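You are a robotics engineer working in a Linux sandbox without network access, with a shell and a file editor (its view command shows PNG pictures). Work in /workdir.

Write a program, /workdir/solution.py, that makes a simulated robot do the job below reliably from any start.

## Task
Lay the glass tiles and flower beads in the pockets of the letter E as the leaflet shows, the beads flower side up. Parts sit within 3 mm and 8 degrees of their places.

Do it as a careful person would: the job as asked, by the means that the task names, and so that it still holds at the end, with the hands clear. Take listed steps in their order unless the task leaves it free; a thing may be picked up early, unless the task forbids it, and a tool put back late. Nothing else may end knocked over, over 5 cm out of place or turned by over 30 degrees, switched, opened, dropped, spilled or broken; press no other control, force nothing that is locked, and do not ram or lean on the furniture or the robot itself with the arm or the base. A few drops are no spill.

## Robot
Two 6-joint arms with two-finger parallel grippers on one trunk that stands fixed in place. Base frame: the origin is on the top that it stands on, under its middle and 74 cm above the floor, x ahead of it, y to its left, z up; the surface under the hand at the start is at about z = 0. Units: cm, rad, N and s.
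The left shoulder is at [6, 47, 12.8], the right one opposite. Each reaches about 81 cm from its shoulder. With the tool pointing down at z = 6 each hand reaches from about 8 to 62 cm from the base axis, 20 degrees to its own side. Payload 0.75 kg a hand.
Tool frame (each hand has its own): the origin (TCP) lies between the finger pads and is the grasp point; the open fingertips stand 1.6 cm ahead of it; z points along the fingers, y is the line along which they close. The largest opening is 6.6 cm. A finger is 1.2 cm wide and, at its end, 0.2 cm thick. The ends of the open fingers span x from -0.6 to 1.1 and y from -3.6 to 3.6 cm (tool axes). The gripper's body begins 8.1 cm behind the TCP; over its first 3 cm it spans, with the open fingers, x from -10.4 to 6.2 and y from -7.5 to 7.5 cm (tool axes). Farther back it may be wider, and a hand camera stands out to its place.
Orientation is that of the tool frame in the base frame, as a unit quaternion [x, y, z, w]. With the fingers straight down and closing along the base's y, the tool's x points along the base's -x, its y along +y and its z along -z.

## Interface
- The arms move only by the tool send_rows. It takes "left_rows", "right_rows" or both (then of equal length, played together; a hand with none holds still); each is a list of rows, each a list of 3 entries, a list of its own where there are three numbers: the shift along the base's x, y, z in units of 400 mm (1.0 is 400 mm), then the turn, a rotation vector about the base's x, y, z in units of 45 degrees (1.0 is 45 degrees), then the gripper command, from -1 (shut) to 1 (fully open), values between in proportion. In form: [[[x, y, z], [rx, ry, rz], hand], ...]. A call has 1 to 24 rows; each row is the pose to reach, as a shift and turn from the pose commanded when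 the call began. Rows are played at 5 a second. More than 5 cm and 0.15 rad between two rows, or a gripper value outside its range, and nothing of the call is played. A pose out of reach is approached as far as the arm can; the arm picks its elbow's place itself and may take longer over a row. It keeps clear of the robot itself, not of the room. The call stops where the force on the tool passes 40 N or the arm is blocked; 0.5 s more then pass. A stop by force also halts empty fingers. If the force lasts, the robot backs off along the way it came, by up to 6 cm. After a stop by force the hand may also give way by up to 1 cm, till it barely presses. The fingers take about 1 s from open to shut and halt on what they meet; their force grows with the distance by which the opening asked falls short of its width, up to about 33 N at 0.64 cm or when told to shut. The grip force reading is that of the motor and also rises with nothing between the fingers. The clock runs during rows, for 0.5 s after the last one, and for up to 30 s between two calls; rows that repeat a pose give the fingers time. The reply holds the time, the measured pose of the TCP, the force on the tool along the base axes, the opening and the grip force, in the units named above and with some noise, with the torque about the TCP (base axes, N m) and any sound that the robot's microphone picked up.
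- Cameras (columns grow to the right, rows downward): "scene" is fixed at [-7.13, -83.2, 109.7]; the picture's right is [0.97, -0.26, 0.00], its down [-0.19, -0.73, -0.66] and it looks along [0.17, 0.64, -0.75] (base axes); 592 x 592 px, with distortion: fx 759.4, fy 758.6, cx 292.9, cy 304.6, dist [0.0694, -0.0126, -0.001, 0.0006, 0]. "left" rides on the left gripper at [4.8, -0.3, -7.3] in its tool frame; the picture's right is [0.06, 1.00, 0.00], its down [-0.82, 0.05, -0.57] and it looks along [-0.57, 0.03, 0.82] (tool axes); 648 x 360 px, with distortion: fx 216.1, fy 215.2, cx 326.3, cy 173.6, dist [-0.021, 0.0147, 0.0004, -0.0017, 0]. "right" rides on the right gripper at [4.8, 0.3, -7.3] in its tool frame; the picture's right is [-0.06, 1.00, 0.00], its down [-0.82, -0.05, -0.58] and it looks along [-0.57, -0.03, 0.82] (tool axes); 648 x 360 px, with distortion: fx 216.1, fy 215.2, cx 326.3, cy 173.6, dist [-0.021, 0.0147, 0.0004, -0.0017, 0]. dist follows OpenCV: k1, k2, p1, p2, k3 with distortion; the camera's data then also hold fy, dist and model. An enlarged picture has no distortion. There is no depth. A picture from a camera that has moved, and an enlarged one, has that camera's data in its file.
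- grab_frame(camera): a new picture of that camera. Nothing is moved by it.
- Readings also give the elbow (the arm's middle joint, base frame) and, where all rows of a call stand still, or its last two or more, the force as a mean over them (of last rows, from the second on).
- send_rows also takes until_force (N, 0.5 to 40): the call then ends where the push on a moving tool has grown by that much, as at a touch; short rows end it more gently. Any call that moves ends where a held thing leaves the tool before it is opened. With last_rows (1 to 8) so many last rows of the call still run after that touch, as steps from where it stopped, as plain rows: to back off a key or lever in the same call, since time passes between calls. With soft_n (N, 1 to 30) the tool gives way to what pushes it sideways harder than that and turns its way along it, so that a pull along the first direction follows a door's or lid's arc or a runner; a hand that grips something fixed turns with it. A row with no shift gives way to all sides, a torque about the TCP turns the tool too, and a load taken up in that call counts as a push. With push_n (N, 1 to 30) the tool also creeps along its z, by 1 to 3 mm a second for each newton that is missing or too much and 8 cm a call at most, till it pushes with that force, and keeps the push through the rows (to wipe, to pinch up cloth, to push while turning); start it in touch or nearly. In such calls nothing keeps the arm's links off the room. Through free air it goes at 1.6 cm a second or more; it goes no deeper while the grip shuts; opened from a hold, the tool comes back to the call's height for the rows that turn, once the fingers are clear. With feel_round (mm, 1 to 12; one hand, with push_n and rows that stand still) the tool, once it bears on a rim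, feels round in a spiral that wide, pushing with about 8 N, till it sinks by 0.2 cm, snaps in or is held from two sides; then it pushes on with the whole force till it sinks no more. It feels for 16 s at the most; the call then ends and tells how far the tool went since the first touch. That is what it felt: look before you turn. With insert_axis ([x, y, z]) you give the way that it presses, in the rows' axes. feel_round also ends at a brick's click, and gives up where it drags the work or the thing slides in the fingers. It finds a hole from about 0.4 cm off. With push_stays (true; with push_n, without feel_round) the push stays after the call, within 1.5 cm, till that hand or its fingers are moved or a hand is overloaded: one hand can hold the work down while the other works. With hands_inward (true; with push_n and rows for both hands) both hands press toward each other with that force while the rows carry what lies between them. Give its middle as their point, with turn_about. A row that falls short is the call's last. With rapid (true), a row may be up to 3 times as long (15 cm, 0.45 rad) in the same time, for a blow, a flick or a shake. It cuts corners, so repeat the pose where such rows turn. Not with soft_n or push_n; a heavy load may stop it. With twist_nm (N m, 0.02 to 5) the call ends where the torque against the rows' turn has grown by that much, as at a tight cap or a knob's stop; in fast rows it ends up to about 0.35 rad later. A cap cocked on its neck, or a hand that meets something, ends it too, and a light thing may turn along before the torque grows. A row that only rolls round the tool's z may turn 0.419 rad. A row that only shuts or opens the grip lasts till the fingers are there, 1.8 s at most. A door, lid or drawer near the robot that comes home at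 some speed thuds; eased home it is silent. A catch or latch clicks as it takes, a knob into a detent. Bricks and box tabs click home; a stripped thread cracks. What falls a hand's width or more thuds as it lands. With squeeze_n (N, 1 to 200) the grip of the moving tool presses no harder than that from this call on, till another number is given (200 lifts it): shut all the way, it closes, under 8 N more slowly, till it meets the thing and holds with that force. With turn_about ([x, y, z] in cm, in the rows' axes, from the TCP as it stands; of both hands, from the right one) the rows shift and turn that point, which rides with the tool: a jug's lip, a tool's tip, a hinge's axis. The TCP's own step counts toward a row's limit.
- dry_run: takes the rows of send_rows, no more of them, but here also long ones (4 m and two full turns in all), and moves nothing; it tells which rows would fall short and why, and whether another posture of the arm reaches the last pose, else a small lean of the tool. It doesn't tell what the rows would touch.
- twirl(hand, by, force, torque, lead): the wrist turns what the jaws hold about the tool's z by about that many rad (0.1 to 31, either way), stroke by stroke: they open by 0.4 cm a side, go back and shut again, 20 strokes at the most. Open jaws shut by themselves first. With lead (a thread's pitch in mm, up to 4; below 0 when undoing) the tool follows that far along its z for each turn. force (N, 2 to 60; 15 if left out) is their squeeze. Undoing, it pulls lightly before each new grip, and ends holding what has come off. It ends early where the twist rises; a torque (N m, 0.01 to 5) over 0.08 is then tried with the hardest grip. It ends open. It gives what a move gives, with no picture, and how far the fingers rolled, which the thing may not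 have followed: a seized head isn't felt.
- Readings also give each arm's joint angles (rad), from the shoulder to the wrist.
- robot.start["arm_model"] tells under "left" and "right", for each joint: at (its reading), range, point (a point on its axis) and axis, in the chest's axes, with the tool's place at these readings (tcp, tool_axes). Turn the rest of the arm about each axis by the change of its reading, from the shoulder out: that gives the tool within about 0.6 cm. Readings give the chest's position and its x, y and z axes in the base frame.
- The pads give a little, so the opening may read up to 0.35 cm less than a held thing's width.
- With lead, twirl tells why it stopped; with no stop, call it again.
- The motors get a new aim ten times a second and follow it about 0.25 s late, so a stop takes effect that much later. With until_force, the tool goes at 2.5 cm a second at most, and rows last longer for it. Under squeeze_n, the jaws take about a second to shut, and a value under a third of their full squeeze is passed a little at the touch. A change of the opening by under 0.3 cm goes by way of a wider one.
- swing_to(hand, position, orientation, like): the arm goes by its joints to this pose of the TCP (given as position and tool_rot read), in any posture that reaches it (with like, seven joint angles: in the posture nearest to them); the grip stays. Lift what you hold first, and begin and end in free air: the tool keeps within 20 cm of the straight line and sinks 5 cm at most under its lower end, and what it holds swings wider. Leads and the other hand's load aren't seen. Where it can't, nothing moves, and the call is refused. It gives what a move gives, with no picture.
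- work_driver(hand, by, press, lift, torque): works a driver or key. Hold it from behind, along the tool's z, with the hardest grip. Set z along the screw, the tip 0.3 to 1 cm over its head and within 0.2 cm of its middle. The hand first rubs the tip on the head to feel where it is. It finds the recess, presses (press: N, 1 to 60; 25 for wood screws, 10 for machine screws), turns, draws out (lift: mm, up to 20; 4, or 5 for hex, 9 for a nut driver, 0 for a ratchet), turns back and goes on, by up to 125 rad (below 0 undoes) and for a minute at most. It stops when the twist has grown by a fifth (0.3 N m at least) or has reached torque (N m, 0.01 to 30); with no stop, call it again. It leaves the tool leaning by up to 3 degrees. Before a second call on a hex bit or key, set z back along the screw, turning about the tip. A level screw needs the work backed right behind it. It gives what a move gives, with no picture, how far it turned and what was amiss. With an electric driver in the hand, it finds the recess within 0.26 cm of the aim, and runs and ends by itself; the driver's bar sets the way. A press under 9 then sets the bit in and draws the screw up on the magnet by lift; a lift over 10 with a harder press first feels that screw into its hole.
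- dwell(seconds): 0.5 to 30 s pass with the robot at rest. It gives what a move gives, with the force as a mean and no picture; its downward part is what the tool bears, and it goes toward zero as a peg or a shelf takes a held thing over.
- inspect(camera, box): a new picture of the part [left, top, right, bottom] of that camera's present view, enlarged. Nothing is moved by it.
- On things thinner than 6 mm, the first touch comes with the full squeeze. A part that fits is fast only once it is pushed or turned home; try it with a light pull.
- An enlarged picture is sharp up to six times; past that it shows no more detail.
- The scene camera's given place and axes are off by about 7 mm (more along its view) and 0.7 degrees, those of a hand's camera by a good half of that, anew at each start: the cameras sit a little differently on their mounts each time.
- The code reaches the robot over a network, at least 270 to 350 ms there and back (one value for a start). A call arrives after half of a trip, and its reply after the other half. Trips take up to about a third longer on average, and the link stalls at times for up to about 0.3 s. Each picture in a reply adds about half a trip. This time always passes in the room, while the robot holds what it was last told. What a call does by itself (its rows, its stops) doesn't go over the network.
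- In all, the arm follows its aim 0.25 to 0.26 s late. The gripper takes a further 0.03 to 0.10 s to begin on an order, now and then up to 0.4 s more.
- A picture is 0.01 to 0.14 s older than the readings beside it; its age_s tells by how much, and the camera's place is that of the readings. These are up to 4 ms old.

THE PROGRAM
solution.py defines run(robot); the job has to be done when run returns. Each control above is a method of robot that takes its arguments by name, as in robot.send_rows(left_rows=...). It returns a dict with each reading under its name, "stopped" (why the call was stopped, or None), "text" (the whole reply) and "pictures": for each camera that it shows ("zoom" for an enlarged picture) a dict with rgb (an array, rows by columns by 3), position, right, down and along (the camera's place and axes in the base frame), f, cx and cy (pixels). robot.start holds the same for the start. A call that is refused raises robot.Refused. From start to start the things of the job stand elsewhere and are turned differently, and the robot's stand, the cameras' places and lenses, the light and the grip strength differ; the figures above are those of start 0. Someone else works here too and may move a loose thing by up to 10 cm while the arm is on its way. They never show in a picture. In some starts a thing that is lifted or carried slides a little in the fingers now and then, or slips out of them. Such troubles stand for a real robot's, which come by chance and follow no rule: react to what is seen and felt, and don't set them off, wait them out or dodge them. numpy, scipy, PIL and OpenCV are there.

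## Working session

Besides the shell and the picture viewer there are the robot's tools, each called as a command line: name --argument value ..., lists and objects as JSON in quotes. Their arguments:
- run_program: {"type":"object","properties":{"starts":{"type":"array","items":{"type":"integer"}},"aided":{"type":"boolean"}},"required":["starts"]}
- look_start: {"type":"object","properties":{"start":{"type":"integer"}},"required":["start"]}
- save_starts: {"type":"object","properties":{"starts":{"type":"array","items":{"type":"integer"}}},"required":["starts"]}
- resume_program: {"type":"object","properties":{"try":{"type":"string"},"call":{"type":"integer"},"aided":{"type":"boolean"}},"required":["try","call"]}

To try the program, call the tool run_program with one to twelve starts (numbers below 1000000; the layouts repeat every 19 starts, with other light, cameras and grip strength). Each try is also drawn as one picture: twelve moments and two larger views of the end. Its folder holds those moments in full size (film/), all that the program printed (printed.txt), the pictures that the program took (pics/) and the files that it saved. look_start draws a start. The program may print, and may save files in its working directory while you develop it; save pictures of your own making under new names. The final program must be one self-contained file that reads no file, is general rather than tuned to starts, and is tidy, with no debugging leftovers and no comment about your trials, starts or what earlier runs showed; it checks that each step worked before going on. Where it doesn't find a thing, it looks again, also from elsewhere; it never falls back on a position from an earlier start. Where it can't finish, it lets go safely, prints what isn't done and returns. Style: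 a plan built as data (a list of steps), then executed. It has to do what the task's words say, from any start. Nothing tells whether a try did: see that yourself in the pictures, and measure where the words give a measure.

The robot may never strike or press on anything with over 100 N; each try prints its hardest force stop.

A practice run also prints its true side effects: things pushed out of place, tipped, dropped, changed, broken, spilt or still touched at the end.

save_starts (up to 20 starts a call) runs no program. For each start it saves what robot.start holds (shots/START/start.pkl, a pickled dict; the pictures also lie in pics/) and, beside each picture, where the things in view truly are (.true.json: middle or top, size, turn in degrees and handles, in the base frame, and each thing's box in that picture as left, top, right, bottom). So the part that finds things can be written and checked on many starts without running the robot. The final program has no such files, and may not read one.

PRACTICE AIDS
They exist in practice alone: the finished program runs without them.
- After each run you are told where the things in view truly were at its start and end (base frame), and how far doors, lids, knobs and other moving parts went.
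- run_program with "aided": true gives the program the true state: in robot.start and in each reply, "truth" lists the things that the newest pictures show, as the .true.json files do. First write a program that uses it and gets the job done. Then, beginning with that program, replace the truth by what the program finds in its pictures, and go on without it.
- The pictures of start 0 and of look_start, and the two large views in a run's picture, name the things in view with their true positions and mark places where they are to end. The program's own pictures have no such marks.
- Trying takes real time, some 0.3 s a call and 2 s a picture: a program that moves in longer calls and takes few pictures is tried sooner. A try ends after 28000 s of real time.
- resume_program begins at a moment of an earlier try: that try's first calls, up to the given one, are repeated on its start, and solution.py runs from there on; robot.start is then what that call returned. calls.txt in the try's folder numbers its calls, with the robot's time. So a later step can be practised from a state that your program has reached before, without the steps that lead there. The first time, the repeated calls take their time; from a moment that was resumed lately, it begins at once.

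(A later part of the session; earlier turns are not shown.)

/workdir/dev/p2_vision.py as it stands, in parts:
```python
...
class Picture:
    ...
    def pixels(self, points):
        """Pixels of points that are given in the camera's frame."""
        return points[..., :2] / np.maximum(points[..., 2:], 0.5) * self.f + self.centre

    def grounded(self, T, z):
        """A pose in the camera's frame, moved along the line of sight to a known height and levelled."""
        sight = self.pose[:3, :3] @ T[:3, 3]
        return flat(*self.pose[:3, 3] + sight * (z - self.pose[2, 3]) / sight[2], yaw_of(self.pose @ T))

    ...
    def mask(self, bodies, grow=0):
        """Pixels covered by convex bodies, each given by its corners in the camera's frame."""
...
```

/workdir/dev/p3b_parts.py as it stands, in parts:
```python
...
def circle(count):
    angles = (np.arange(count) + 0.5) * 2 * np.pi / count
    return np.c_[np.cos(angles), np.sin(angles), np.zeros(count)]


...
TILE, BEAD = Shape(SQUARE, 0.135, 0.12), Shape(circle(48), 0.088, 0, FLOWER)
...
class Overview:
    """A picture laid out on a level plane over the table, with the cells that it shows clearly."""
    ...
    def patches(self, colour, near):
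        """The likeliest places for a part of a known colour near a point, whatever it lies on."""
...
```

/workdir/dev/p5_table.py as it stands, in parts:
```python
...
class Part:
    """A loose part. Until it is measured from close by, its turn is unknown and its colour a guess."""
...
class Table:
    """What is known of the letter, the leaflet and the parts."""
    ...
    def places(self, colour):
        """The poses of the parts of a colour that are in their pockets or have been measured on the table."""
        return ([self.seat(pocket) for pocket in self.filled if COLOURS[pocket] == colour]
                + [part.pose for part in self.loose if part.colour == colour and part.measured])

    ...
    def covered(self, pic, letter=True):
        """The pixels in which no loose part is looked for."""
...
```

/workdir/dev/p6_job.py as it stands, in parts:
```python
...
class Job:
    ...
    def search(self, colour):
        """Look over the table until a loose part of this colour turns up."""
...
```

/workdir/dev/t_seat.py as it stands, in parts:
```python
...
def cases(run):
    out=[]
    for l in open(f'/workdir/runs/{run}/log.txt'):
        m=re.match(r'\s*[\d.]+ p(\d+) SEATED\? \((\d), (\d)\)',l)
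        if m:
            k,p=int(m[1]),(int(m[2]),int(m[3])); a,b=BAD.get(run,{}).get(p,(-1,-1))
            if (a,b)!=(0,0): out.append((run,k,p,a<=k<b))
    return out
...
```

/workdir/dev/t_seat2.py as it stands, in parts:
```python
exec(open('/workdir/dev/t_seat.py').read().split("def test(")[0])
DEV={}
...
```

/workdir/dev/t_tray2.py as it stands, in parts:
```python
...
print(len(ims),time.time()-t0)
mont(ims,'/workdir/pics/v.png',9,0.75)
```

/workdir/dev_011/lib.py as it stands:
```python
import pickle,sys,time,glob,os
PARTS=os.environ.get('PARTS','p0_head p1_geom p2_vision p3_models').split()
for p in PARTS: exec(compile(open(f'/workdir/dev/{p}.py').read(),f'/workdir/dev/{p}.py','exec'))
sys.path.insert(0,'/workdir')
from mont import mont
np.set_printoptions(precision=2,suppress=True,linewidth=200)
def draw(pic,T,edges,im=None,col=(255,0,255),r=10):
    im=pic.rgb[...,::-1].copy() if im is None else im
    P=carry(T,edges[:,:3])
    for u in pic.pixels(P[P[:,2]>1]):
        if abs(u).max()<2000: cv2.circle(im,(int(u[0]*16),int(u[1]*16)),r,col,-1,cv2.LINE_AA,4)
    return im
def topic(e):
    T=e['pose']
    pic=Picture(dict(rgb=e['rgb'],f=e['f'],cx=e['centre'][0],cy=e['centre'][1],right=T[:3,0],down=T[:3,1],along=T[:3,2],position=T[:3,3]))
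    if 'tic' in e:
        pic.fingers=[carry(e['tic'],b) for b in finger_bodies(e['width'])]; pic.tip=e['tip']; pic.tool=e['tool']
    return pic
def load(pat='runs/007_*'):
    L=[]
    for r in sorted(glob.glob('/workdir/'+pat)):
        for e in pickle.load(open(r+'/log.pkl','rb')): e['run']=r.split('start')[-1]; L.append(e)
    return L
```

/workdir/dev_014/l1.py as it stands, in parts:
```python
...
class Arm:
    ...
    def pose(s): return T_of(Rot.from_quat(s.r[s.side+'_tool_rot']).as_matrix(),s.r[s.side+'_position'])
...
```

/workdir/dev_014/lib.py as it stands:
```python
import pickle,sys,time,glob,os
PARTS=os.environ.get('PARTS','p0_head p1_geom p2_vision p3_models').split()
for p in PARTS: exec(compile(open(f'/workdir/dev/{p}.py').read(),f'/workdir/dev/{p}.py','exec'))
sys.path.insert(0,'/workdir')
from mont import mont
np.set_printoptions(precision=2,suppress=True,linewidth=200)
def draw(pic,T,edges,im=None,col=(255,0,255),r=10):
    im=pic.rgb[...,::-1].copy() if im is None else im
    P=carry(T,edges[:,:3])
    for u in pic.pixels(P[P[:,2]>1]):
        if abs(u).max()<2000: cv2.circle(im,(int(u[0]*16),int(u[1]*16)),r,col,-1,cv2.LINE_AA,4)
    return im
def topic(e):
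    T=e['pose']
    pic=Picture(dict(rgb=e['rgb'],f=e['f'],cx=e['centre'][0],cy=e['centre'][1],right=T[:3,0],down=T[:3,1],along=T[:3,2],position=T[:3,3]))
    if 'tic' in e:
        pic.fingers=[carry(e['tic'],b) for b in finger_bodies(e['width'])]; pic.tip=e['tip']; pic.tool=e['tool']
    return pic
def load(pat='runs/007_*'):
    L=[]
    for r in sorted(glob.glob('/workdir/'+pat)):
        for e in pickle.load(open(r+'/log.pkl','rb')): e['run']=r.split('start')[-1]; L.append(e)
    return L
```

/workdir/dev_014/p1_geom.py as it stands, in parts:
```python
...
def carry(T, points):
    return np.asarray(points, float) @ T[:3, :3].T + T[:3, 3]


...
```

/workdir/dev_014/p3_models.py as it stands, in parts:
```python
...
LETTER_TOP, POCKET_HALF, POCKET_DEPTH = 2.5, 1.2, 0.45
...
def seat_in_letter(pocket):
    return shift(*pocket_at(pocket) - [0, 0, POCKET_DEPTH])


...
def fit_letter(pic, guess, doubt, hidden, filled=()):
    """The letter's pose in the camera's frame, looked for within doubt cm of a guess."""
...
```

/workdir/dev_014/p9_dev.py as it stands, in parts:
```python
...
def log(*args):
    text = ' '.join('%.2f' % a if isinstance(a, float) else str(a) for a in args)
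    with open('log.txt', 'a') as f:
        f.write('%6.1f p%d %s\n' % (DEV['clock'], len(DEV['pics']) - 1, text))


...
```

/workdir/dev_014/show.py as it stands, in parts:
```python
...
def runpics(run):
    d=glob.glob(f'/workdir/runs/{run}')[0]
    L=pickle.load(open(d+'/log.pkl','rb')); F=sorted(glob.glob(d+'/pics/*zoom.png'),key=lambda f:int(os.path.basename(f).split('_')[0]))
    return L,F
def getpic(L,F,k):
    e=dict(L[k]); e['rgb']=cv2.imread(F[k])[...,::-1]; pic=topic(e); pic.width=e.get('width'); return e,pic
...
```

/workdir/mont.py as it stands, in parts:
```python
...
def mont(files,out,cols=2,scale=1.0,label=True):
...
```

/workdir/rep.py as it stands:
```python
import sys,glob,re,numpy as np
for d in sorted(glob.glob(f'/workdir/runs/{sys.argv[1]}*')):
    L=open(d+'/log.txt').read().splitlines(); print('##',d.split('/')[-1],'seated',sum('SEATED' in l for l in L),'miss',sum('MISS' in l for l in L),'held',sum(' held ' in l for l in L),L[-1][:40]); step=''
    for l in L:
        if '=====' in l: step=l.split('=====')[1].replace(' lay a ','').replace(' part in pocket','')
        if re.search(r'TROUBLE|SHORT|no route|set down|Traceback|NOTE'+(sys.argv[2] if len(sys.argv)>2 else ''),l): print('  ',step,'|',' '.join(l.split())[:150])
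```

```bash
cd /workdir && python3 rep.py 015 | cut -c1-170 | head -170
```

```text
## 015_start2 seated 128 miss 63 held 35 3054.2 p628 cpu 225.48
    calibrate the right hand | 38.2 p7 TROUBLE the letter had been moved
   green (0, 0) | 103.7 p20 NOTE INJECT rim
   green (0, 0) | 106.7 p21 TROUBLE injection passed the check
   green (0, 2) | 122.1 p25 NOTE poor hold
   green (0, 2) | 122.1 p25 set down [16. 9. 0.] 3.57 [39.23 -1.33 0.97 -1.66 0.75] 0.25
   green (0, 2) | 128.8 p27 NOTE poor hold
   green (0, 2) | 160.1 p31 NOTE INJECT transit [49.72 0.17 5.41] 0.00
   green (0, 2) | 160.1 p31 TROUBLE injected slip
   green (0, 2) | 181.1 p34 NOTE examine green [50. 0.2 2.4] 0.70 [49.74 0.25 2.62] [0.14 9.21]
   green (3, 2) | 199.1 p38 NOTE INJECT transit [ 50.25 -14.72 5.03] 0.00
   green (3, 2) | 199.1 p38 TROUBLE injected slip
   green (3, 2) | 214.9 p41 NOTE examine green [ 49.4 -14.6 2.4] 0.87 [ 49.83 -14.12 0.55] [ 1.93 40.92]
   green (3, 2) | 229.5 p44 set down [ 10. -12. 0.] 0.78 [35.26 1.46 0.61 0.27 0.2 ] 0.00
   green (6, 0) | 298.8 p60 NOTE INJECT rim
   green (6, 0) | 301.8 p61 NOTE unconfirmed (6, 0)
   green (6, 0) | 311.6 p62 TROUBLE injection passed the check
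   green (6, 2) | 311.6 p62 NOTE search green [27 14 0]
   green (6, 2) | 314.9 p64 NOTE search green [27 40 0]
   green (6, 2) | 319.6 p65 NOTE search green [ 27 -14 0]
   green (6, 2) | 325.8 p66 NOTE search green [ 27 -40 0]
   green (6, 2) | 353.8 p73 NOTE INJECT rim
   green (6, 2) | 357.0 p74 NOTE unconfirmed (6, 2)
   green (6, 2) | 359.8 p75 TROUBLE injection passed the check
   yellow (0, 1) | 392.9 p81 NOTE INJECT rim
   yellow (0, 1) | 396.5 p82 NOTE unconfirmed (0, 1)
   yellow (0, 1) | 400.8 p83 NOTE unconfirmed (0, 1)
   yellow (0, 1) | 405.4 p84 NOTE unconfirmed (0, 1)
   yellow (0, 1) | 405.4 p84 TROUBLE the part does not sit in its pocket
   yellow (0, 1) | 417.1 p87 NOTE examine yellow [49.2 3.8 2.4] 0.81 [48.94 3.78 3.1 ] [0.02 9.52]
   yellow (0, 1) | 433.7 p90 NOTE second descent
   yellow (0, 1) | 446.6 p93 set down [10. 21. 0.] 1.61 [26.34 -1.42 0.71 0.01 0.38] 0.00
   yellow (2, 0) | 521.2 p111 NOTE INJECT rim
   yellow (2, 0) | 524.2 p112 TROUBLE injection passed the check
   yellow (4, 0) | 548.3 p116 NOTE INJECT transit [ 45.69 -12.17 6.34] 0.00
   yellow (4, 0) | 548.3 p116 TROUBLE injected slip
   yellow (4, 0) | 562.7 p119 NOTE examine yellow [ 45.4 -12.6 2.4] 0.84 [ 45.28 -12.44 0.6 ] [ 2.5 -141.11]
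   yellow (4, 0) | 576.6 p122 set down [13. 3. 0.] 0.06 [50.6 1.43 0.61 0.3 0.19] 0.00
   yellow (6, 1) | 662.5 p140 NOTE INJECT rim
   yellow (6, 1) | 665.6 p141 TROUBLE injection passed the check
   blue (3, 0) | 698.5 p149 NOTE INJECT rim
   blue (3, 0) | 702.1 p150 TROUBLE injection passed the check
   blue (3, 3) | 730.0 p155 NOTE INJECT over [41.63 -4.02 4.4 ] 0.00
   blue (3, 3) | 730.0 p155 TROUBLE injected slip
   blue (3, 3) | 746.9 p158 NOTE examine blue [41.8 -3.8 2.4] 0.69 [41.97 -3.77 2.82] [ 17.21 -151.5 ]
   blue (3, 3) | 759.8 p161 set down [ 19. -24. 0.] 0.36 [26.58 1.06 0.76 -0.02 0.35] 0.00
   red (0, 3) | 822.8 p177 NOTE INJECT transit [46.6 -0.93 5.88] 0.00
   red (0, 3) | 822.8 p177 TROUBLE injected slip
   red (0, 3) | 835.1 p180 NOTE examine red [45.8 -1.6 2.4] 0.74 [46.59 -0.7 0.5 ] [ 1.13 -149.88]
   red (0, 3) | 850.4 p184 NOTE poor hold
   red (0, 3) | 850.4 p184 set down [ 28. -15. 0.] 2.43 [38.92 0.97 0.76 -0.02 0.39] 0.00
   red (6, 3) | 931.7 p206 NOTE INJECT rim
   red (6, 3) | 934.9 p207 NOTE unconfirmed (6, 3)
   red (6, 3) | 937.7 p208 NOTE unconfirmed (6, 3)
   red (6, 3) | 942.2 p209 TROUBLE injection passed the check
   white (1, 0) | 971.2 p216 NOTE INJECT rim
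   white (1, 0) | 974.4 p217 TROUBLE injection passed the check
   white (3, 1) | 997.3 p223 NOTE INJECT rim
   white (3, 1) | 1000.8 p224 NOTE unconfirmed (3, 1)
   white (3, 1) | 1005.0 p225 TROUBLE injection passed the check
   white (5, 0) | 1032.2 p230 NOTE INJECT over [35.56 3.99 4.77] 0.00
   white (5, 0) | 1032.2 p230 TROUBLE injected slip
   white (5, 0) | 1055.5 p233 NOTE examine white [43.4 2. 2.4] 0.40 [43.19 2.4 4.48] [ 60.83 -172.21]
   white (5, 0) | 1066.5 p235 NOTE examine white [35.6 3. 2.4] 0.35 [34.4 3.2 3.61] [56.74 99.05]
   white (5, 0) | 1082.7 p237 NOTE examine white [40.4 -5.4 2.4] 0 [0. 0. 0.6] [ 0. -0.]
   white (5, 0) | 1101.8 p240 NOTE examine white [37.4 11.2 2.4] 0 [0. 0. 0.6] [ 0. -0.]
   white (5, 0) | 1112.9 p242 NOTE examine white [32.6 12.4 2.4] 0.13 [32.18 11.63 1.58] [ 59.73 -18.81]
   white (5, 0) | 1129.4 p244 NOTE examine white [29.8 1.4 2.4] 0.27 [30.6 1.93 2.91] [63.21 60.35]
   white (5, 0) | 1129.4 p244 NOTE search white [35.56 3.99 0. ]
   white (5, 0) | 1141.1 p246 NOTE search white [35.56 3.99 0. ]
   white (5, 0) | 1146.4 p247 NOTE search white [35.56 3.99 0. ]
   white (5, 0) | 1154.1 p248 NOTE search white [27 14 0]
   white (5, 0) | 1162.1 p250 NOTE search white [42.75 21.75 0. ]
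   white (5, 0) | 1172.3 p253 NOTE search white [ 18.12 -37. 0. ]
   white (5, 0) | 1174.9 p255 NOTE search white [ 18.12 -37. 0. ]
   white (5, 0) | 1179.5 p256 NOTE search white [ 18.12 -37. 0. ]
   white (5, 0) | 1184.7 p257 NOTE search white [27 14 0]
   white (5, 0) | 1191.2 p258 NOTE search white [27 40 0]
   white (5, 0) | 1195.2 p260 NOTE search white [ 27 -14 0]
   white (5, 0) | 1202.1 p261 NOTE search white [ 27 -40 0]
   white (5, 0) | 1205.7 p262 NOTE search white [48 14 0]
   white (5, 0) | 1211.8 p263 NOTE search white [48 40 0]
   white (5, 0) | 1215.2 p265 NOTE search white [ 48 -14 0]
   white (5, 0) | 1222.1 p266 NOTE search white [ 48 -40 0]
   white (5, 0) | 1225.6 p267 NOTE search white [ 5 14 0]
   white (5, 0) | 1232.4 p268 NOTE search white [ 5 40 0]
   white (5, 0) | 1235.5 p270 NOTE search white [ 5 -14 0]
   white (5, 0) | 1245.3 p271 NOTE search white [ 5 -40 0]
   white (5, 0) | 1248.2 p272 NOTE search white [ 33.47 -25.29 0. ]
   white (5, 0) | 1252.5 p273 NOTE search white [33.28 20.04 0. ]
   white (5, 0) | 1259.4 p275 TROUBLE no white part is to be seen
   white (5, 0) | 1277.5 p278 NOTE examine white [49. -4. 2.4] 0 [0. 0. 0.6] [ 0. -0.]
   white (5, 0) | 1293.5 p280 NOTE examine white [38.8 2.8 2.4] 0.24 [39.64 3.12 0.31] [ 63.51 -63.52]
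   white (5, 0) | 1309.7 p282 NOTE examine white [40.4 -5.6 2.4] 0.27 [40.76 -5.41 3.36] [ 64.36 -170.8 ]
   white (5, 0) | 1333.6 p285 NOTE examine white [39.4 0. 2.4] 0.38 [39.8 -1.08 0.55] [62.85 43.55]
   white (5, 0) | 1344.8 p287 NOTE examine white [40. -2.8 2.4] 0.22 [41.68 -2.38 0.38] [14.75 30.13]
   white (5, 0) | 1355.9 p289 NOTE examine white [36.6 -3. 2.4] 0.24 [35.73 -3.22 2.02] [ 28.37 106.65]
   white (5, 0) | 1355.9 p289 NOTE search white [40.96 0.59 0. ]
   white (5, 0) | 1367.2 p291 NOTE search white [40.96 0.59 0. ]
   white (5, 0) | 1371.8 p292 NOTE search white [40.96 0.59 0. ]
   white (5, 0) | 1381.3 p293 NOTE search white [27 14 0]
   white (5, 0) | 1389.5 p294 NOTE search white [27 40 0]
   white (5, 0) | 1393.2 p296 NOTE search white [ 27 -14 0]
   white (5, 0) | 1400.1 p297 NOTE search white [ 27 -40 0]
   white (5, 0) | 1403.6 p298 NOTE search white [48 14 0]
   white (5, 0) | 1409.7 p299 NOTE search white [48 40 0]
   white (5, 0) | 1413.2 p301 NOTE search white [ 48 -14 0]
   white (5, 0) | 1420.2 p302 NOTE search white [ 48 -40 0]
   white (5, 0) | 1423.6 p303 NOTE search white [ 5 14 0]
   white (5, 0) | 1430.5 p304 NOTE search white [ 5 40 0]
   white (5, 0) | 1433.5 p306 NOTE search white [ 5 -14 0]
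   white (5, 0) | 1443.1 p307 NOTE search white [ 5 -40 0]
   white (5, 0) | 1446.1 p308 NOTE search white [ 33.51 -25.37 0. ]
   white (5, 0) | 1450.3 p309 NOTE search white [33.28 19.86 0. ]
   white (5, 0) | 1457.4 p311 TROUBLE no white part is to be seen
   white (5, 0) | 1474.5 p314 NOTE examine white [36.2 1.2 2.4] 0.34 [35.18 1.98 3.31] [ 60.68 -80.96]
   white (5, 0) | 1489.8 p316 NOTE examine white [44.2 1.6 2.4] 0.28 [45.14 2.5 1.98] [34.41 9.34]
   white (5, 0) | 1505.6 p318 NOTE examine white [40. -2.8 2.4] 0.24 [41.46 -2.52 0.54] [ 29.74 -119.55]
   white (5, 0) | 1529.4 p321 NOTE examine white [39.4 0. 2.4] 0.37 [39.7 -0.88 0.75] [63.5 43.97]
   white (5, 0) | 1540.5 p323 NOTE examine white [36.6 -2.2 2.4] 0.23 [35.62 -1.48 2.1 ] [ 30. -132.93]
   white (5, 0) | 1551.1 p325 NOTE examine white [40.2 -5.4 2.4] 0.22 [40.75 -5.28 3.56] [ 64.48 -170.73]
   white (5, 0) | 1551.1 p325 NOTE search white [40.96 0.55 0. ]
   white (5, 0) | 1561.9 p327 NOTE search white [40.96 0.55 0. ]
   white (5, 0) | 1566.5 p328 NOTE search white [40.96 0.55 0. ]
   white (5, 0) | 1576.0 p329 NOTE search white [27 14 0]
   white (5, 0) | 1587.9 p331 NOTE search white [42.75 22.38 0. ]
   white (5, 0) | 1590.5 p333 NOTE search white [42.75 22.38 0. ]
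   white (5, 0) | 1595.6 p334 NOTE search white [42.75 22.38 0. ]
   white (5, 0) | 1603.0 p335 NOTE search white [27 14 0]
   white (5, 0) | 1606.8 p336 NOTE search white [27 40 0]
   white (5, 0) | 1610.7 p338 NOTE search white [ 27 -14 0]
   white (5, 0) | 1617.6 p339 NOTE search white [ 27 -40 0]
   white (5, 0) | 1621.2 p340 NOTE search white [48 14 0]
   white (5, 0) | 1627.2 p341 NOTE search white [48 40 0]
   white (5, 0) | 1630.6 p343 NOTE search white [ 48 -14 0]
   white (5, 0) | 1637.8 p344 NOTE search white [ 48 -40 0]
   white (5, 0) | 1641.2 p345 NOTE search white [ 5 14 0]
   white (5, 0) | 1648.1 p346 NOTE search white [ 5 40 0]
   white (5, 0) | 1651.1 p348 NOTE search white [ 5 -14 0]
   white (5, 0) | 1660.6 p349 NOTE search white [ 5 -40 0]
   white (5, 0) | 1663.7 p350 NOTE search white [ 33.5 -25.38 0. ]
   white (5, 0) | 1667.9 p351 NOTE search white [33.28 20.1 0. ]
   white (5, 0) | 1674.8 p353 TROUBLE no white part is to be seen
   white (5, 0) | 1686.8 p356 NOTE examine white [36.2 1.4 2.4] 0.31 [35.25 0.9 1.86] [ 60. -169.71]
   white (5, 0) | 1702.8 p358 NOTE examine white [40. -3.2 2.4] 0.36 [40.44 -3.99 3.32] [13.8 10.09]
   white (5, 0) | 1717.5 p360 NOTE examine white [44.2 1.4 2.4] 0.30 [43.86 2.83 3.61] [ 90.34 102.6 ]
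   white (5, 0) | 1735.9 p363 NOTE examine white [40.4 -5.4 2.4] 0 [0. 0. 0.6] [ 0. -0.]
   white (5, 0) | 1757.5 p365 NOTE examine white [39.4 0. 2.4] 0.18 [41.5 0.16 0.38] [59.52 75.2 ]
   white (5, 0) | 1768.3 p367 NOTE examine white [39.8 -2.4 2.4] 0.28 [41.16 -3. 0.63] [ 59.08 -78.49]
   white (5, 0) | 1768.3 p367 NOTE search white [40.97 0.55 0. ]
   white (5, 0) | 1779.4 p369 NOTE search white [40.97 0.55 0. ]
   white (5, 0) | 1784.0 p370 NOTE search white [40.97 0.55 0. ]
   white (5, 0) | 1793.7 p371 NOTE search white [27 14 0]
   white (5, 0) | 1802.0 p372 NOTE search white [27 40 0]
   white (5, 0) | 1805.9 p374 NOTE search white [ 27 -14 0]
   white (5, 0) | 1812.7 p375 NOTE search white [ 27 -40 0]
   white (5, 0) | 1816.4 p376 NOTE search white [48 14 0]
   white (5, 0) | 1822.6 p377 NOTE search white [48 40 0]
   white (5, 0) | 1825.9 p379 NOTE search white [ 48 -14 0]
   white (5, 0) | 1833.1 p380 NOTE search white [ 48 -40 0]
   white (5, 0) | 1836.4 p381 NOTE search white [ 5 14 0]
   white (5, 0) | 1843.3 p382 NOTE search white [ 5 40 0]
   white (5, 0) | 1846.2 p384 NOTE search white [ 5 -14 0]
   white (5, 0) | 1855.9 p385 NOTE search white [ 5 -40 0]
   white (5, 0) | 1858.8 p386 NOTE search white [ 33.5 -25.38 0. ]
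   white (5, 0) | 1863.0 p387 NOTE search white [33.28 19.86 0. ]
   white (5, 0) | 1870.0 p389 TROUBLE no white part is to be seen
   white (5, 0) | 1888.5 p392 NOTE examine white [39.8 -2.8 2.4] 0.23 [39.82 -3.4 4.26] [14.55 15.58]
   white (5, 0) | 1899.4 p394 NOTE examine white [49. -4. 2.4] 0 [0. 0. 0.6] [ 0. -0.]
   white (5, 0) | 1915.5 p396 NOTE examine white [44. 2.4 2.4] 0.29 [43.57 2.41 3.49] [ 61.04 -174.67]
```

```bash
cd /workdir && python3 dev/show.py 015_start2 2 1.0 231r 232r 233r 236r && cp pics/v.png pics/v1.png && python3 rep.py 015_start4 | cut -c1-150 | grep -v "NOTE search" | head -90
```

```text
## 015_start4 seated 132 miss 110 held 54 3900.4 p810 cpu 294.09
   green (0, 0) | 86.1 p15 NOTE INJECT over [40.78 3.23 4.93] 0.00
   green (0, 0) | 86.1 p15 TROUBLE injected slip
   green (0, 0) | 102.7 p18 NOTE examine green [41.4 2.4 2.4] 0.93 [40.61 3.18 3.08] [ 0.17 87.29]
   green (0, 0) | 115.9 p21 set down [13. -6. 0.] 0.51 [53.48 -1.44 0.62 -0.19 0.22] 0.00
   green (0, 2) | 189.7 p38 NOTE INJECT over [40.07 -3.89 4.37] 0.00
   green (0, 2) | 189.7 p38 TROUBLE injected slip
   green (0, 2) | 205.9 p41 NOTE examine green [40. -3.8 2.4] 0.79 [39.75 -3.95 2.87] [ 13.9 176.98]
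   green (0, 2) | 224.1 p45 set down [ 10. -12. 0.] 0.06 [35.28 1.46 0.61 0.06 0.01] 0.00
   green (3, 2) | 296.7 p66 NOTE INJECT rim
   green (3, 2) | 299.8 p67 TROUBLE injection passed the check
   green (6, 0) | 320.1 p72 NOTE INJECT transit [22.08 3.67 5.18] 0.00
   green (6, 0) | 320.1 p72 TROUBLE injected slip
   green (6, 0) | 348.9 p75 NOTE examine green [20.2 1.2 2.4] 0.40 [20.86 2.22 1.22] [ 1.79 35.34]
   green (6, 0) | 359.3 p77 NOTE examine green [36. -5.8 2.4] 0.35 [36.06 -6.68 3.98] [62.07 -2.95]
   green (6, 0) | 381.0 p79 NOTE examine green [28.2 -0.2 2.4] 0.42 [27.81 -0.35 2.72] [59.75 -2.99]
   green (6, 0) | 406.2 p82 NOTE examine green [20.4 2.2 2.4] 0.38 [21.29 2.15 1.18] [61.75 34.63]
   green (6, 0) | 416.9 p84 NOTE examine green [36.6 -1.6 2.4] 0.40 [36.85 -0.75 1.18] [ 2.33 -93.68]
   green (6, 0) | 438.7 p86 NOTE examine green [28.2 -0.6 2.4] 0.46 [27.93 -0.13 0.87] [ 7.96 -4.58]
   green (6, 2) | 507.9 p102 NOTE INJECT transit [14.94 -0.21 5.47] 0.00
   green (6, 2) | 507.9 p102 TROUBLE injected slip
   green (6, 2) | 536.2 p105 NOTE examine green [15. -0.2 2.4] 0.87 [15.03 -0.35 0.65] [ 0.75 55.16]
   green (6, 2) | 552.8 p109 set down [10. -9. 0.] 0.02 [38.34 1.47 0.53 0.06 0. ] 0.00
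   yellow (0, 1) | 625.1 p127 NOTE INJECT transit [39.78 -0.68 5.2 ] 0.00
   yellow (0, 1) | 625.1 p127 TROUBLE injected slip
   yellow (0, 1) | 648.4 p130 NOTE examine yellow [40.6 -1.2 2.4] 0.71 [40.21 -1.18 3.14] [ 17.94 141.36]
   yellow (0, 1) | 670.6 p133 set down [10. -9. 0.] 0.68 [55.89 -1.5 0.67 -0.13 0.09] 0.00
   yellow (2, 0) | 753.3 p150 NOTE INJECT over [34.14 3.97 4.84] 0.00
   yellow (2, 0) | 753.3 p150 TROUBLE injected slip
   yellow (2, 0) | 770.0 p153 NOTE examine yellow [33.8 4. 2.4] 0.89 [33.27 3.96 3.13] [ 1.04 167.82]
   yellow (2, 0) | 781.1 p156 set down [10. 15. 0.] 0.06 [32.13 -1.45 0.36 -0.18 0.01] 0.00
   yellow (4, 0) | 858.1 p174 NOTE INJECT over [27.75 3.12 4.37] 0.00
   yellow (4, 0) | 858.1 p174 TROUBLE injected slip
   yellow (4, 0) | 881.1 p177 NOTE examine yellow [28. 3. 2.4] 0.89 [27.72 2.89 2.9 ] [15.19 0.77]
   yellow (4, 0) | 901.5 p180 NOTE poor hold
   yellow (4, 0) | 901.5 p180 set down [10. -9. 0.] 0.03 [38.25 1.47 0.66 0.06 0.01] 0.00
   yellow (6, 1) | 982.3 p204 NOTE INJECT over [22.48 -0.3 4.46] 0.00
   yellow (6, 1) | 982.3 p204 TROUBLE injected slip
   yellow (6, 1) | 1010.8 p207 NOTE examine yellow [22.4 -0.4 2.4] 0.93 [22.52 -0.12 3.13] [ 21.8 -116.58]
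   yellow (6, 1) | 1026.3 p211 NOTE poor hold
   yellow (6, 1) | 1026.3 p211 set down [ 10. -15. 0.] 0.02 [32.26 1.45 0.61 0.09 -0.06] 0.00
   blue (3, 0) | 1101.8 p231 NOTE INJECT rim
   blue (3, 0) | 1105.3 p232 NOTE unconfirmed (3, 0)
   blue (3, 0) | 1107.6 p233 TROUBLE injection passed the check
   blue (3, 3) | 1132.8 p238 NOTE INJECT over [32.06 -5.57 4.8 ] 0.00
   blue (3, 3) | 1132.8 p238 TROUBLE injected slip
   blue (3, 3) | 1149.2 p241 NOTE examine blue [31.8 -5.4 2.4] 0.80 [32.09 -5.66 3.09] [ 0.68 -59.94]
   blue (3, 3) | 1161.3 p244 set down [ 10. -15. 0.] 0.05 [32.4 1.45 0.8 -0.03 0.4 ] 0.00
   blue (3, 3) | 1203.7 p255 NOTE unconfirmed (3, 3)
   red (0, 3) | 1230.1 p264 NOTE INJECT rim
   red (0, 3) | 1233.3 p265 NOTE unconfirmed (0, 3)
   red (0, 3) | 1235.5 p266 NOTE unconfirmed (0, 3)
   red (0, 3) | 1240.0 p267 NOTE unconfirmed (0, 3)
   red (0, 3) | 1240.0 p267 TROUBLE the part does not sit in its pocket
   red (0, 3) | 1251.3 p270 NOTE examine red [40. -6.2 2.4] 0.71 [39.62 -6.53 2.87] [ 14.15 -90.31]
   red (0, 3) | 1268.6 p273 set down [ 19. -33. 0.] 0.07 [19.12 0.82 0.52 0.03 -0.26] 0.00
   red (6, 3) | 1351.8 p297 NOTE INJECT rim
   red (6, 3) | 1355.5 p298 NOTE unconfirmed (6, 3)
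   red (6, 3) | 1366.1 p299 NOTE unconfirmed (6, 3)
   red (6, 3) | 1370.7 p300 NOTE unconfirmed (6, 3)
   red (6, 3) | 1370.7 p300 TROUBLE the part does not sit in its pocket
   red (6, 3) | 1381.5 p303 NOTE examine red [22. -5.4 2.4] 0.51 [21.76 -5.78 3.02] [ 11.86 -178.37]
   red (6, 3) | 1400.4 p306 NOTE second descent
   red (6, 3) | 1408.5 p308 NOTE poor hold
   red (6, 3) | 1408.5 p308 set down [19. 33. 0.] 0.02 [19.13 -0.82 0.59 0. 0.14] 0.00
   red (6, 3) | 1416.5 p310 NOTE poor hold
   white (1, 0) | 1475.7 p324 NOTE INJECT transit [38.19 24.44 5.83] 0.00
   white (1, 0) | 1475.7 p324 TROUBLE injected slip
   white (1, 0) | 1489.6 p327 NOTE examine white [31. 20.2 2.4] 0.16 [30.57 19.23 4.32] [ 55.77 -112.29]
   white (1, 0) | 1504.5 p329 NOTE examine white [44.8 29.4 2.4] 0.03 [45.15 29.34 4.3 ] [17.48 58.37]
   white (1, 0) | 1514.6 p331 NOTE examine white [33.2 17.6 2.4] 0.81 [32.53 16.78 1.03] [ 0.45 132.03]
   white (1, 0) | 1528.5 p334 set down [10. 15. 0.] 0.14 [32.38 -1.45 0.54 -0.15 -0.01] 0.00
   white (3, 1) | 1597.6 p350 NOTE INJECT transit [ 10.67 -30.48 5.61] 0.00
   white (3, 1) | 1597.6 p350 TROUBLE injected slip
   white (3, 1) | 1611.8 p353 NOTE examine white [ 12.4 -22.4 2.4] 0.15 [ 12.95 -21.64 1.54] [ 11.61 -120.27]
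   white (3, 1) | 1622.1 p355 NOTE examine white [ 11.6 -34.6 2.4] 0.25 [ 11.7 -33.65 3.51] [32.38 60.6 ]
   white (3, 1) | 1632.8 p357 NOTE examine white [ 10. -32. 2.4] 0.91 [ 9.66 -32. 0.63] [ 1.24 145.21]
   white (3, 1) | 1644.9 p360 set down [ 10. -15. 0.] 0.04 [32.28 1.45 0.7 0.1 -0.21] 0.00
   white (5, 0) | 1703.3 p376 TROUBLE the part is not where it was
   white (5, 0) | 1722.1 p378 TROUBLE the part is not where it was
   white (5, 0) | 1761.3 p387 NOTE INJECT rim
   white (5, 0) | 1764.9 p388 NOTE unconfirmed (5, 0)
   white (5, 0) | 1767.9 p389 NOTE unconfirmed (5, 0)
   white (5, 0) | 1778.1 p390 NOTE unconfirmed (5, 0)
   white (5, 0) | 1778.1 p390 TROUBLE the part does not sit in its pocket
   white (5, 0) | 1801.2 p393 NOTE examine white [26.2 1.6 2.4] 0.49 [25.17 2.77 4.32] [13.45 -1.32]
   white (5, 0) | 1811.7 p395 NOTE examine white [29.4 -2. 2.4] 0.30 [29.82 -1.62 0.88] [ 60.54 116.37]
   white (5, 0) | 1822.7 p397 NOTE examine white [29.4 -4.6 2.4] 0.25 [29.7 -5.09 3.12] [ 62.18 134.99]
   white (5, 0) | 1847.2 p400 NOTE examine white [20.2 -0.8 2.4] 0.27 [21.14 -1.52 0.76] [59.29 91.7 ]
   white (5, 0) | 1857.8 p402 NOTE examine white [29.4 -2. 2.4] 0.30 [29.98 -1.87 2.38] [ 61.46 104.74]
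```

View /workdir/pics/v1.png

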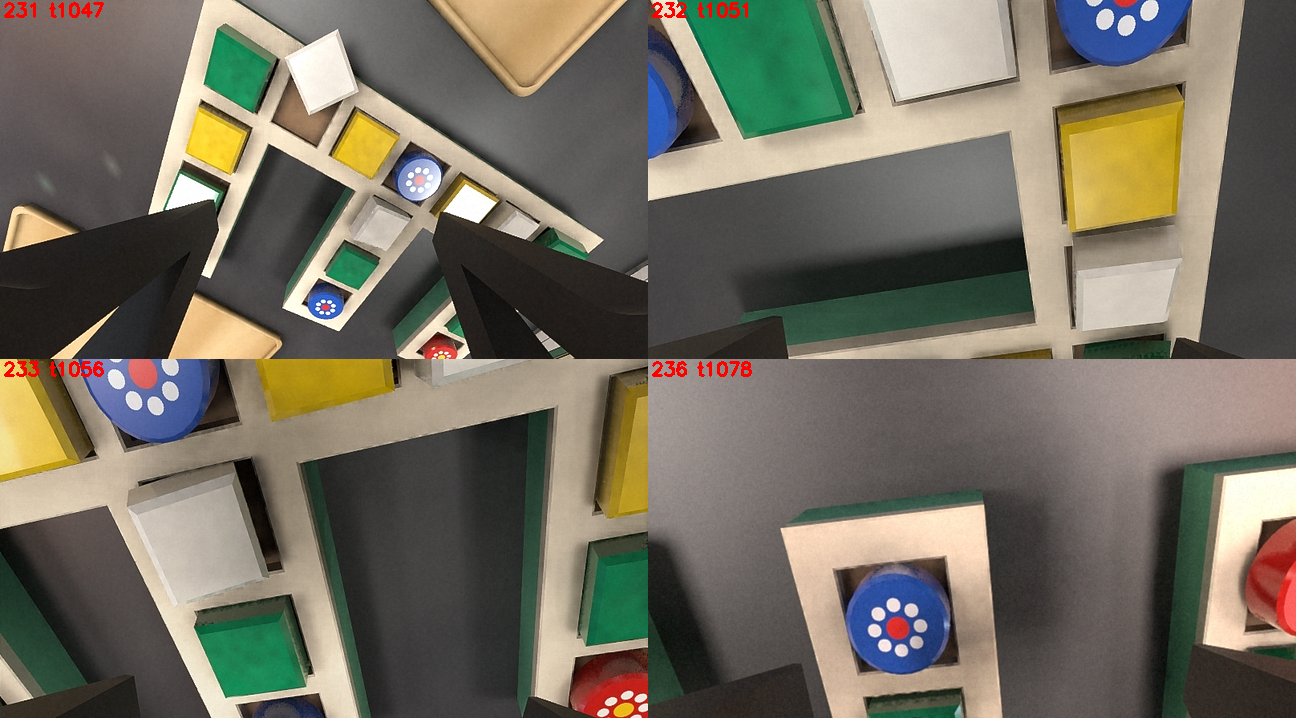

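```bash
cd /workdir && cat dev/lib.py && cat dev/t_seat.py && python3 - <<'E'
import pickle
L=pickle.load(open('/workdir/runs/015_start2/log.pkl','rb'))
e=L[231]; print(e.keys()); print(e['truth'][:3] if e['truth'] else None)
print([i for i,e in enumerate(L) if e.get('truth')][:10])
E
ls runs/015_start2 | head; ls runs/015_start2/pics | head -8; sed -n 1,5p runs/015_start2/calls.txt
```

```text
import pickle,sys,time,glob,os
PARTS=os.environ.get('PARTS','p0_head p1_geom p2_vision p3_models').split()
for p in PARTS: exec(compile(open(f'/workdir/dev/{p}.py').read(),f'/workdir/dev/{p}.py','exec'))
sys.path.insert(0,'/workdir')
from mont import mont
np.set_printoptions(precision=2,suppress=True,linewidth=200)
def draw(pic,T,edges,im=None,col=(255,0,255),r=10):
    im=pic.rgb[...,::-1].copy() if im is None else im
    P=carry(T,edges[:,:3])
    for u in pic.pixels(P[P[:,2]>1]):
        if abs(u).max()<2000: cv2.circle(im,(int(u[0]*16),int(u[1]*16)),r,col,-1,cv2.LINE_AA,4)
    return im
def topic(e):
    T=e['pose']
    pic=Picture(dict(rgb=e['rgb'],f=e['f'],cx=e['centre'][0],cy=e['centre'][1],right=T[:3,0],down=T[:3,1],along=T[:3,2],position=T[:3,3]))
    if 'tic' in e:
        pic.fingers=[carry(e['tic'],b) for b in finger_bodies(e['width'])]; pic.tip=e['tip']; pic.tool=e['tool']
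    return pic
def load(pat='runs/007_*'):
    L=[]
    for r in sorted(glob.glob('/workdir/'+pat)):
        for e in pickle.load(open(r+'/log.pkl','rb')): e['run']=r.split('start')[-1]; L.append(e)
    return L
exec(open('/workdir/dev/show.py').read().split("if __name__")[0])
import re
from multiprocessing import Pool
cv2.setNumThreads(1)
COLOURS={p:c for c,ps in [('green', [(0, 0), (0, 2), (3, 2), (6, 0), (6, 2)]),('yellow', [(0, 1), (2, 0), (4, 0), (6, 1)]),('blue', [(3, 0), (3, 3)]), ('red', [(0, 3), (6, 3)]),('white', [(1, 0), (3, 1), (5, 0)])] for p in ps}
BAD={'015_start4':{(3,2):(67,612),(3,0):(232,999),(5,0):(388,999),(0,3):(265,271),(6,3):(298,304)},
     '015_start2':{(0,0):(21,516),(6,0):(61,451),(6,2):(74,999),(1,0):(217,999),(3,1):(224,999),(0,1):(82,88),(6,3):(0,0)}}
def cases(run):
    out=[]
    for l in open(f'/workdir/runs/{run}/log.txt'):
        m=re.match(r'\s*[\d.]+ p(\d+) SEATED\? \((\d), (\d)\)',l)
        if m:
            k,p=int(m[1]),(int(m[2]),int(m[3])); a,b=BAD.get(run,{}).get(p,(-1,-1))
            if (a,b)!=(0,0): out.append((run,k,p,a<=k<b))
    return out
CACHE={}
def prep(run,k,p):
    if run not in CACHE: CACHE[run]=runpics(run)
    e,pic=getpic(*CACHE[run],k)
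    fit=fit_letter(pic,inv(pic.pose)@e['letter'],0.5,pic.mask(pic.fingers,3),e['filled'])
    return pic,fit.pose@seat_in_letter(p),shape_of(COLOURS[p]),pic.mask(pic.fingers,2)
def one(c):
    run,k,p,bad=c; pic,seat,shape,hidden=prep(run,k,p)
    return test(pic,seat,shape,hidden)
def test(pic,seat,shape,hidden):
    flatfit=fit_part(pic, seat, shape.sunk, (0.15, 0.15, 0, 0.12), (0.1, 0.1, 0.002, 0.002, 0.002, 0.1), hidden)
    model=shape.sunk.details
    base=flatfit.pose@flat(0,0,0,np.angle(petals(pic,flatfit.pose))/8 if shape.round else 0)
    ranges=(3,2,2); fine=max(1.0,0.03*pic.f/norm(seat[:3,3]))
    f0=fit_edges(pic,base,model,(0.05,0.05,0.02,0.003,0.003,0.05),ranges,0.02,hidden=hidden)
    best=None
    for a in np.arange(8)*np.pi/4:
        T=pose(base[:3,:3],seat[:3,3])@shift(z=0.22+PART_HIGH)@twist([0,0,0,0.23*np.cos(a),0.23*np.sin(a),0])@shift(z=-PART_HIGH)
        poses=nearby(T,(0.5,0.5,0,0.0 if shape.round else 0.13),(0.06,0.06,1,0.06))[0]
        s=score_poses(pic,poses,model(T),1.3*fine,0.2,hidden=hidden)
        f=fit_edges(pic,poses[np.argmax(s)],model,(0.2,0.2,0.02,0.01,0.01,0.05),ranges,0.02,hidden=hidden)
        if best is None or f.score>best.score: best=f
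    free=[fit_edges(pic,f.pose,model,(0.3,0.3,0.1,0.2,0.2,0.1),(3,2,2,2,2),0.02,hidden=hidden) for f in (f0,best)]
    fr=max(free,key=lambda f:f.score)
    view=inv(seat)[:3,3]
    return f0.score,best.score,fr.score,np.degrees(tilt_of(inv(seat)@fr.pose)),np.degrees(tilt_of(inv(seat)@best.pose)),pic.f/norm(view),np.degrees(np.arccos(view[2]/norm(view)))
if __name__=='__main__':
    C=sum([cases(r) for r in sys.argv[1:]],[])
    with Pool() as P: R=np.array(P.map(one,C,8))
    pickle.dump((C,R),open('/tmp/seat.pkl','wb'))
    bad=np.array([c[3] for c in C]); col=np.array([COLOURS[c[2]] for c in C])
    for c in sorted(set(col)):
        for b in (False,True):
            r=R[(bad==b)&(col==c)]
            if len(r): print(c,b,len(r),'d',np.quantile(r[:,0]-r[:,1],[0,.05,.25,.5,.75,.95,1]),'s0',np.quantile(r[:,0],[0,.05,.5,.95,1]),'tilt',np.quantile(r[:,3],[0,.05,.5,.95,1]).round())
dict_keys(['f', 'centre', 'pose', 'letter', 'leaflet', 'filled', 'loose', 'clock', 'side', 'tool', 'tip', 'tic', 'width', 'errors', 'seen', 'truth'])
[{'name': 'pocketed ee letter', 'centre': [40.9, 0.7, 1.3], 'size': [13.2, 22.2, 2.5], 'yaw': -82.0, 'tilt': 0, 'foot_top_z': [0.0, 2.5]}, {'name': 'glass tile', 'centre': [49.1, 6.6, 2.9], 'size': [2.2, 2.2, 1.2], 'yaw': -170.0, 'tilt': 14, 'foot_top_z': [2.0, 3.7]}, {'name': 'glass tile', 'centre': [49.6, 3.5, 2.7], 'size': [2.2, 2.2, 1.2], 'yaw': -172.0, 'tilt': 0, 'foot_top_z': [2.1, 3.3]}]
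[2, 3, 4, 5, 6, 7, 8, 9, 10, 11]
calls.txt
film
film.png
log.pkl
log.txt
pics
printed.txt
solution.py
000_left.json
000_left.png
000_right.json
000_right.png
000_scene.json
000_scene.png
001_zoom.json
001_zoom.png
1 0.2 s inspect
2 4.3 s send_rows
3 7.4 s send_rows
4 7.8 s inspect
5 9.3 s dry_run
```

```bash
cd /workdir && cat > dev/t_lost.py <<'E'
exec(open('/workdir/dev/t_seat.py').read().split("def cases(")[0])
def lost_cases(run):
    out=[];L=open(f'/workdir/runs/{run}/log.txt').read().splitlines(); P,F=runpics(run); colour=None; near=None; seen=0
    for i,l in enumerate(L):
        m=re.search(r'===== lay a (\w+) part in pocket \((\d), (\d)\)',l)
        if m: colour=m[1]; pocket=(int(m[2]),int(m[3])); seen=0
        if '===== check' in l: break
        m=re.search(r'NOTE INJECT \w+ \[(.*?)\]',l)
        if m: near=np.array(m[1].split(),float)
        if re.search('TROUBLE (injected slip|the part does not sit|no \w+ part is)',l):
            k=int(l.split()[1][1:])+1; e=P[k]
            if 'injected' not in l: near=(e['letter']@seat_in_letter(pocket))[:3,3] if 'sit' in l else e['letter'][:3,3]
            T=[np.array(t['centre']) for t in e['truth'][1:] if max(t['size'])<3.5]
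            T=[c for c in T if all(norm(c[:2]-(e['letter']@seat_in_letter(p))[:2,3])>0.6 for p in e['filled'])]
            if T: out.append((run,k,colour,near,min(T,key=lambda c:norm(c[:2]-near[:2]))))
    return out
def setup(c):
    run,k,colour,near,true=c
    if run not in CACHE: CACHE[run]=runpics(run)
    e,pic=getpic(*CACHE[run],k); t=Table(); t.letter,t.leaflet,t.filled=e['letter'],e['leaflet'],e['filled']
    for col,P,m in e['loose']:
        p=Part(col,P); p.measured=m; t.loose.append(p)
    fit=fit_letter(pic,inv(pic.pose)@t.letter,1.0,pic.mask(pic.fingers,3),t.filled)
    if fit.share>0.65 and fit.found>25: t.letter=pic.grounded(fit.pose,LETTER_TOP)
    return pic,t
CACHE={}
C=sum([lost_cases(r) for r in ('015_start2','015_start4')],[])
if __name__=='__main__':
    ims=[]
    for c in C:
        pic,t=setup(c); run,k,colour,near,true=c
        known=[carry(inv(pic.pose)@place,1.05*TILE.corners) for place in t.places(colour)]
        view=Overview(pic,2.4,0.2,t.covered(pic,letter=False)|pic.mask(known))
        s=pic.pose[:3,3]; proj=s+(true-s)*(2.4-s[2])/(true[2]-s[2])
        print(run,k,colour,true,[round(norm(m-proj),1) for m in view.patches(colour,near)])
        if colour=='white' or k==73:
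            im=pic.rgb[...,::-1].copy(); u=pic.pixels(carry(inv(pic.pose),true)); cv2.circle(im,tuple(int(x) for x in u),30,(0,0,255),1); cv2.putText(im,str(k),(3,16),0,0.6,(0,0,255),2); ims.append(im)
    mont(ims,'/workdir/pics/v.png',4,0.6)
E
python3 dev/t_lost.py
```

```text
015_start2 32 green [49.7  0.3  2.7] [np.float64(0.2)]
015_start2 39 green [ 49.7 -14.1   0.6] [np.float64(0.3), np.float64(16.4), np.float64(9.6)]
015_start2 85 yellow [48.9  3.9  3.1] [np.float64(0.2)]
015_start2 117 yellow [ 45.2 -12.4   0.6] [np.float64(0.4)]
015_start2 156 blue [41.9 -3.7  2.9] [np.float64(0.4)]
015_start2 178 red [46.5 -0.7  0.6] [np.float64(0.4)]
015_start2 231 white [34.   5.8  3.1] [np.float64(10.1), np.float64(3.2), np.float64(12.9)]
015_start2 276 white [34.   5.8  3.1] [np.float64(18.0), np.float64(5.7), np.float64(13.1)]
015_start2 312 white [34.   5.8  3.1] [np.float64(5.1), np.float64(11.2), np.float64(10.5)]
015_start2 354 white [34.   5.8  3.1] [np.float64(4.9), np.float64(10.9), np.float64(11.2)]
015_start2 390 white [34.   5.8  3.1] [np.float64(10.4), np.float64(18.0), np.float64(10.7)]
015_start2 432 white [34.   5.8  3.1] [np.float64(14.8), np.float64(12.4), np.float64(15.7)]
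015_start4 16 green [40.6  3.4  3.1] [np.float64(0.9), np.float64(1.4)]
015_start4 39 green [39.7 -3.6  2.9] [np.float64(0.4), np.float64(4.0), np.float64(6.6)]
015_start4 73 green [20.2  2.1  3.6] [np.float64(0.5), np.float64(17.5), np.float64(8.3)]
015_start4 103 green [15.  -0.2  0.6] [np.float64(0.4), np.float64(12.7), np.float64(4.5)]
015_start4 128 yellow [40.1 -0.9  3. ] [np.float64(0.3), np.float64(24.5), np.float64(26.7)]
015_start4 151 yellow [33.2  4.1  3.1] [np.float64(0.6)]
015_start4 175 yellow [27.6  3.1  2.9] [np.float64(0.3)]
015_start4 205 yellow [22.4  0.   3.1] [np.float64(0.3)]
015_start4 239 blue [32.  -5.5  3.1] [np.float64(0.2)]
015_start4 268 red [30.7 -2.7  2.9] [np.float64(10.2)]
015_start4 301 red [21.7 -5.7  2.9] [np.float64(0.3)]
015_start4 325 white [38.  24.6  0.6] [np.float64(8.2), np.float64(8.4), np.float64(8.5)]
015_start4 351 white [ 10.  -32.1   0.6] [np.float64(10.1), np.float64(2.9), np.float64(0.2)]
015_start4 391 white [25.5  3.1  2.9] [np.float64(1.5), np.float64(6.3), np.float64(8.5)]
015_start4 450 white [25.5  3.1  2.9] [np.float64(10.8), np.float64(8.0), np.float64(8.9)]
015_start4 509 white [25.5  3.1  2.9] [np.float64(8.7), np.float64(10.7), np.float64(8.2)]
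015_start4 568 white [25.5  3.1  2.9] [np.float64(13.1), np.float64(10.7), np.float64(13.6)]/workdir/dev/t_lost.py:10: SyntaxWarning: invalid escape sequence '\w'
  if re.search('TROUBLE (injected slip|the part does not sit|no \w+ part is)',l):
```

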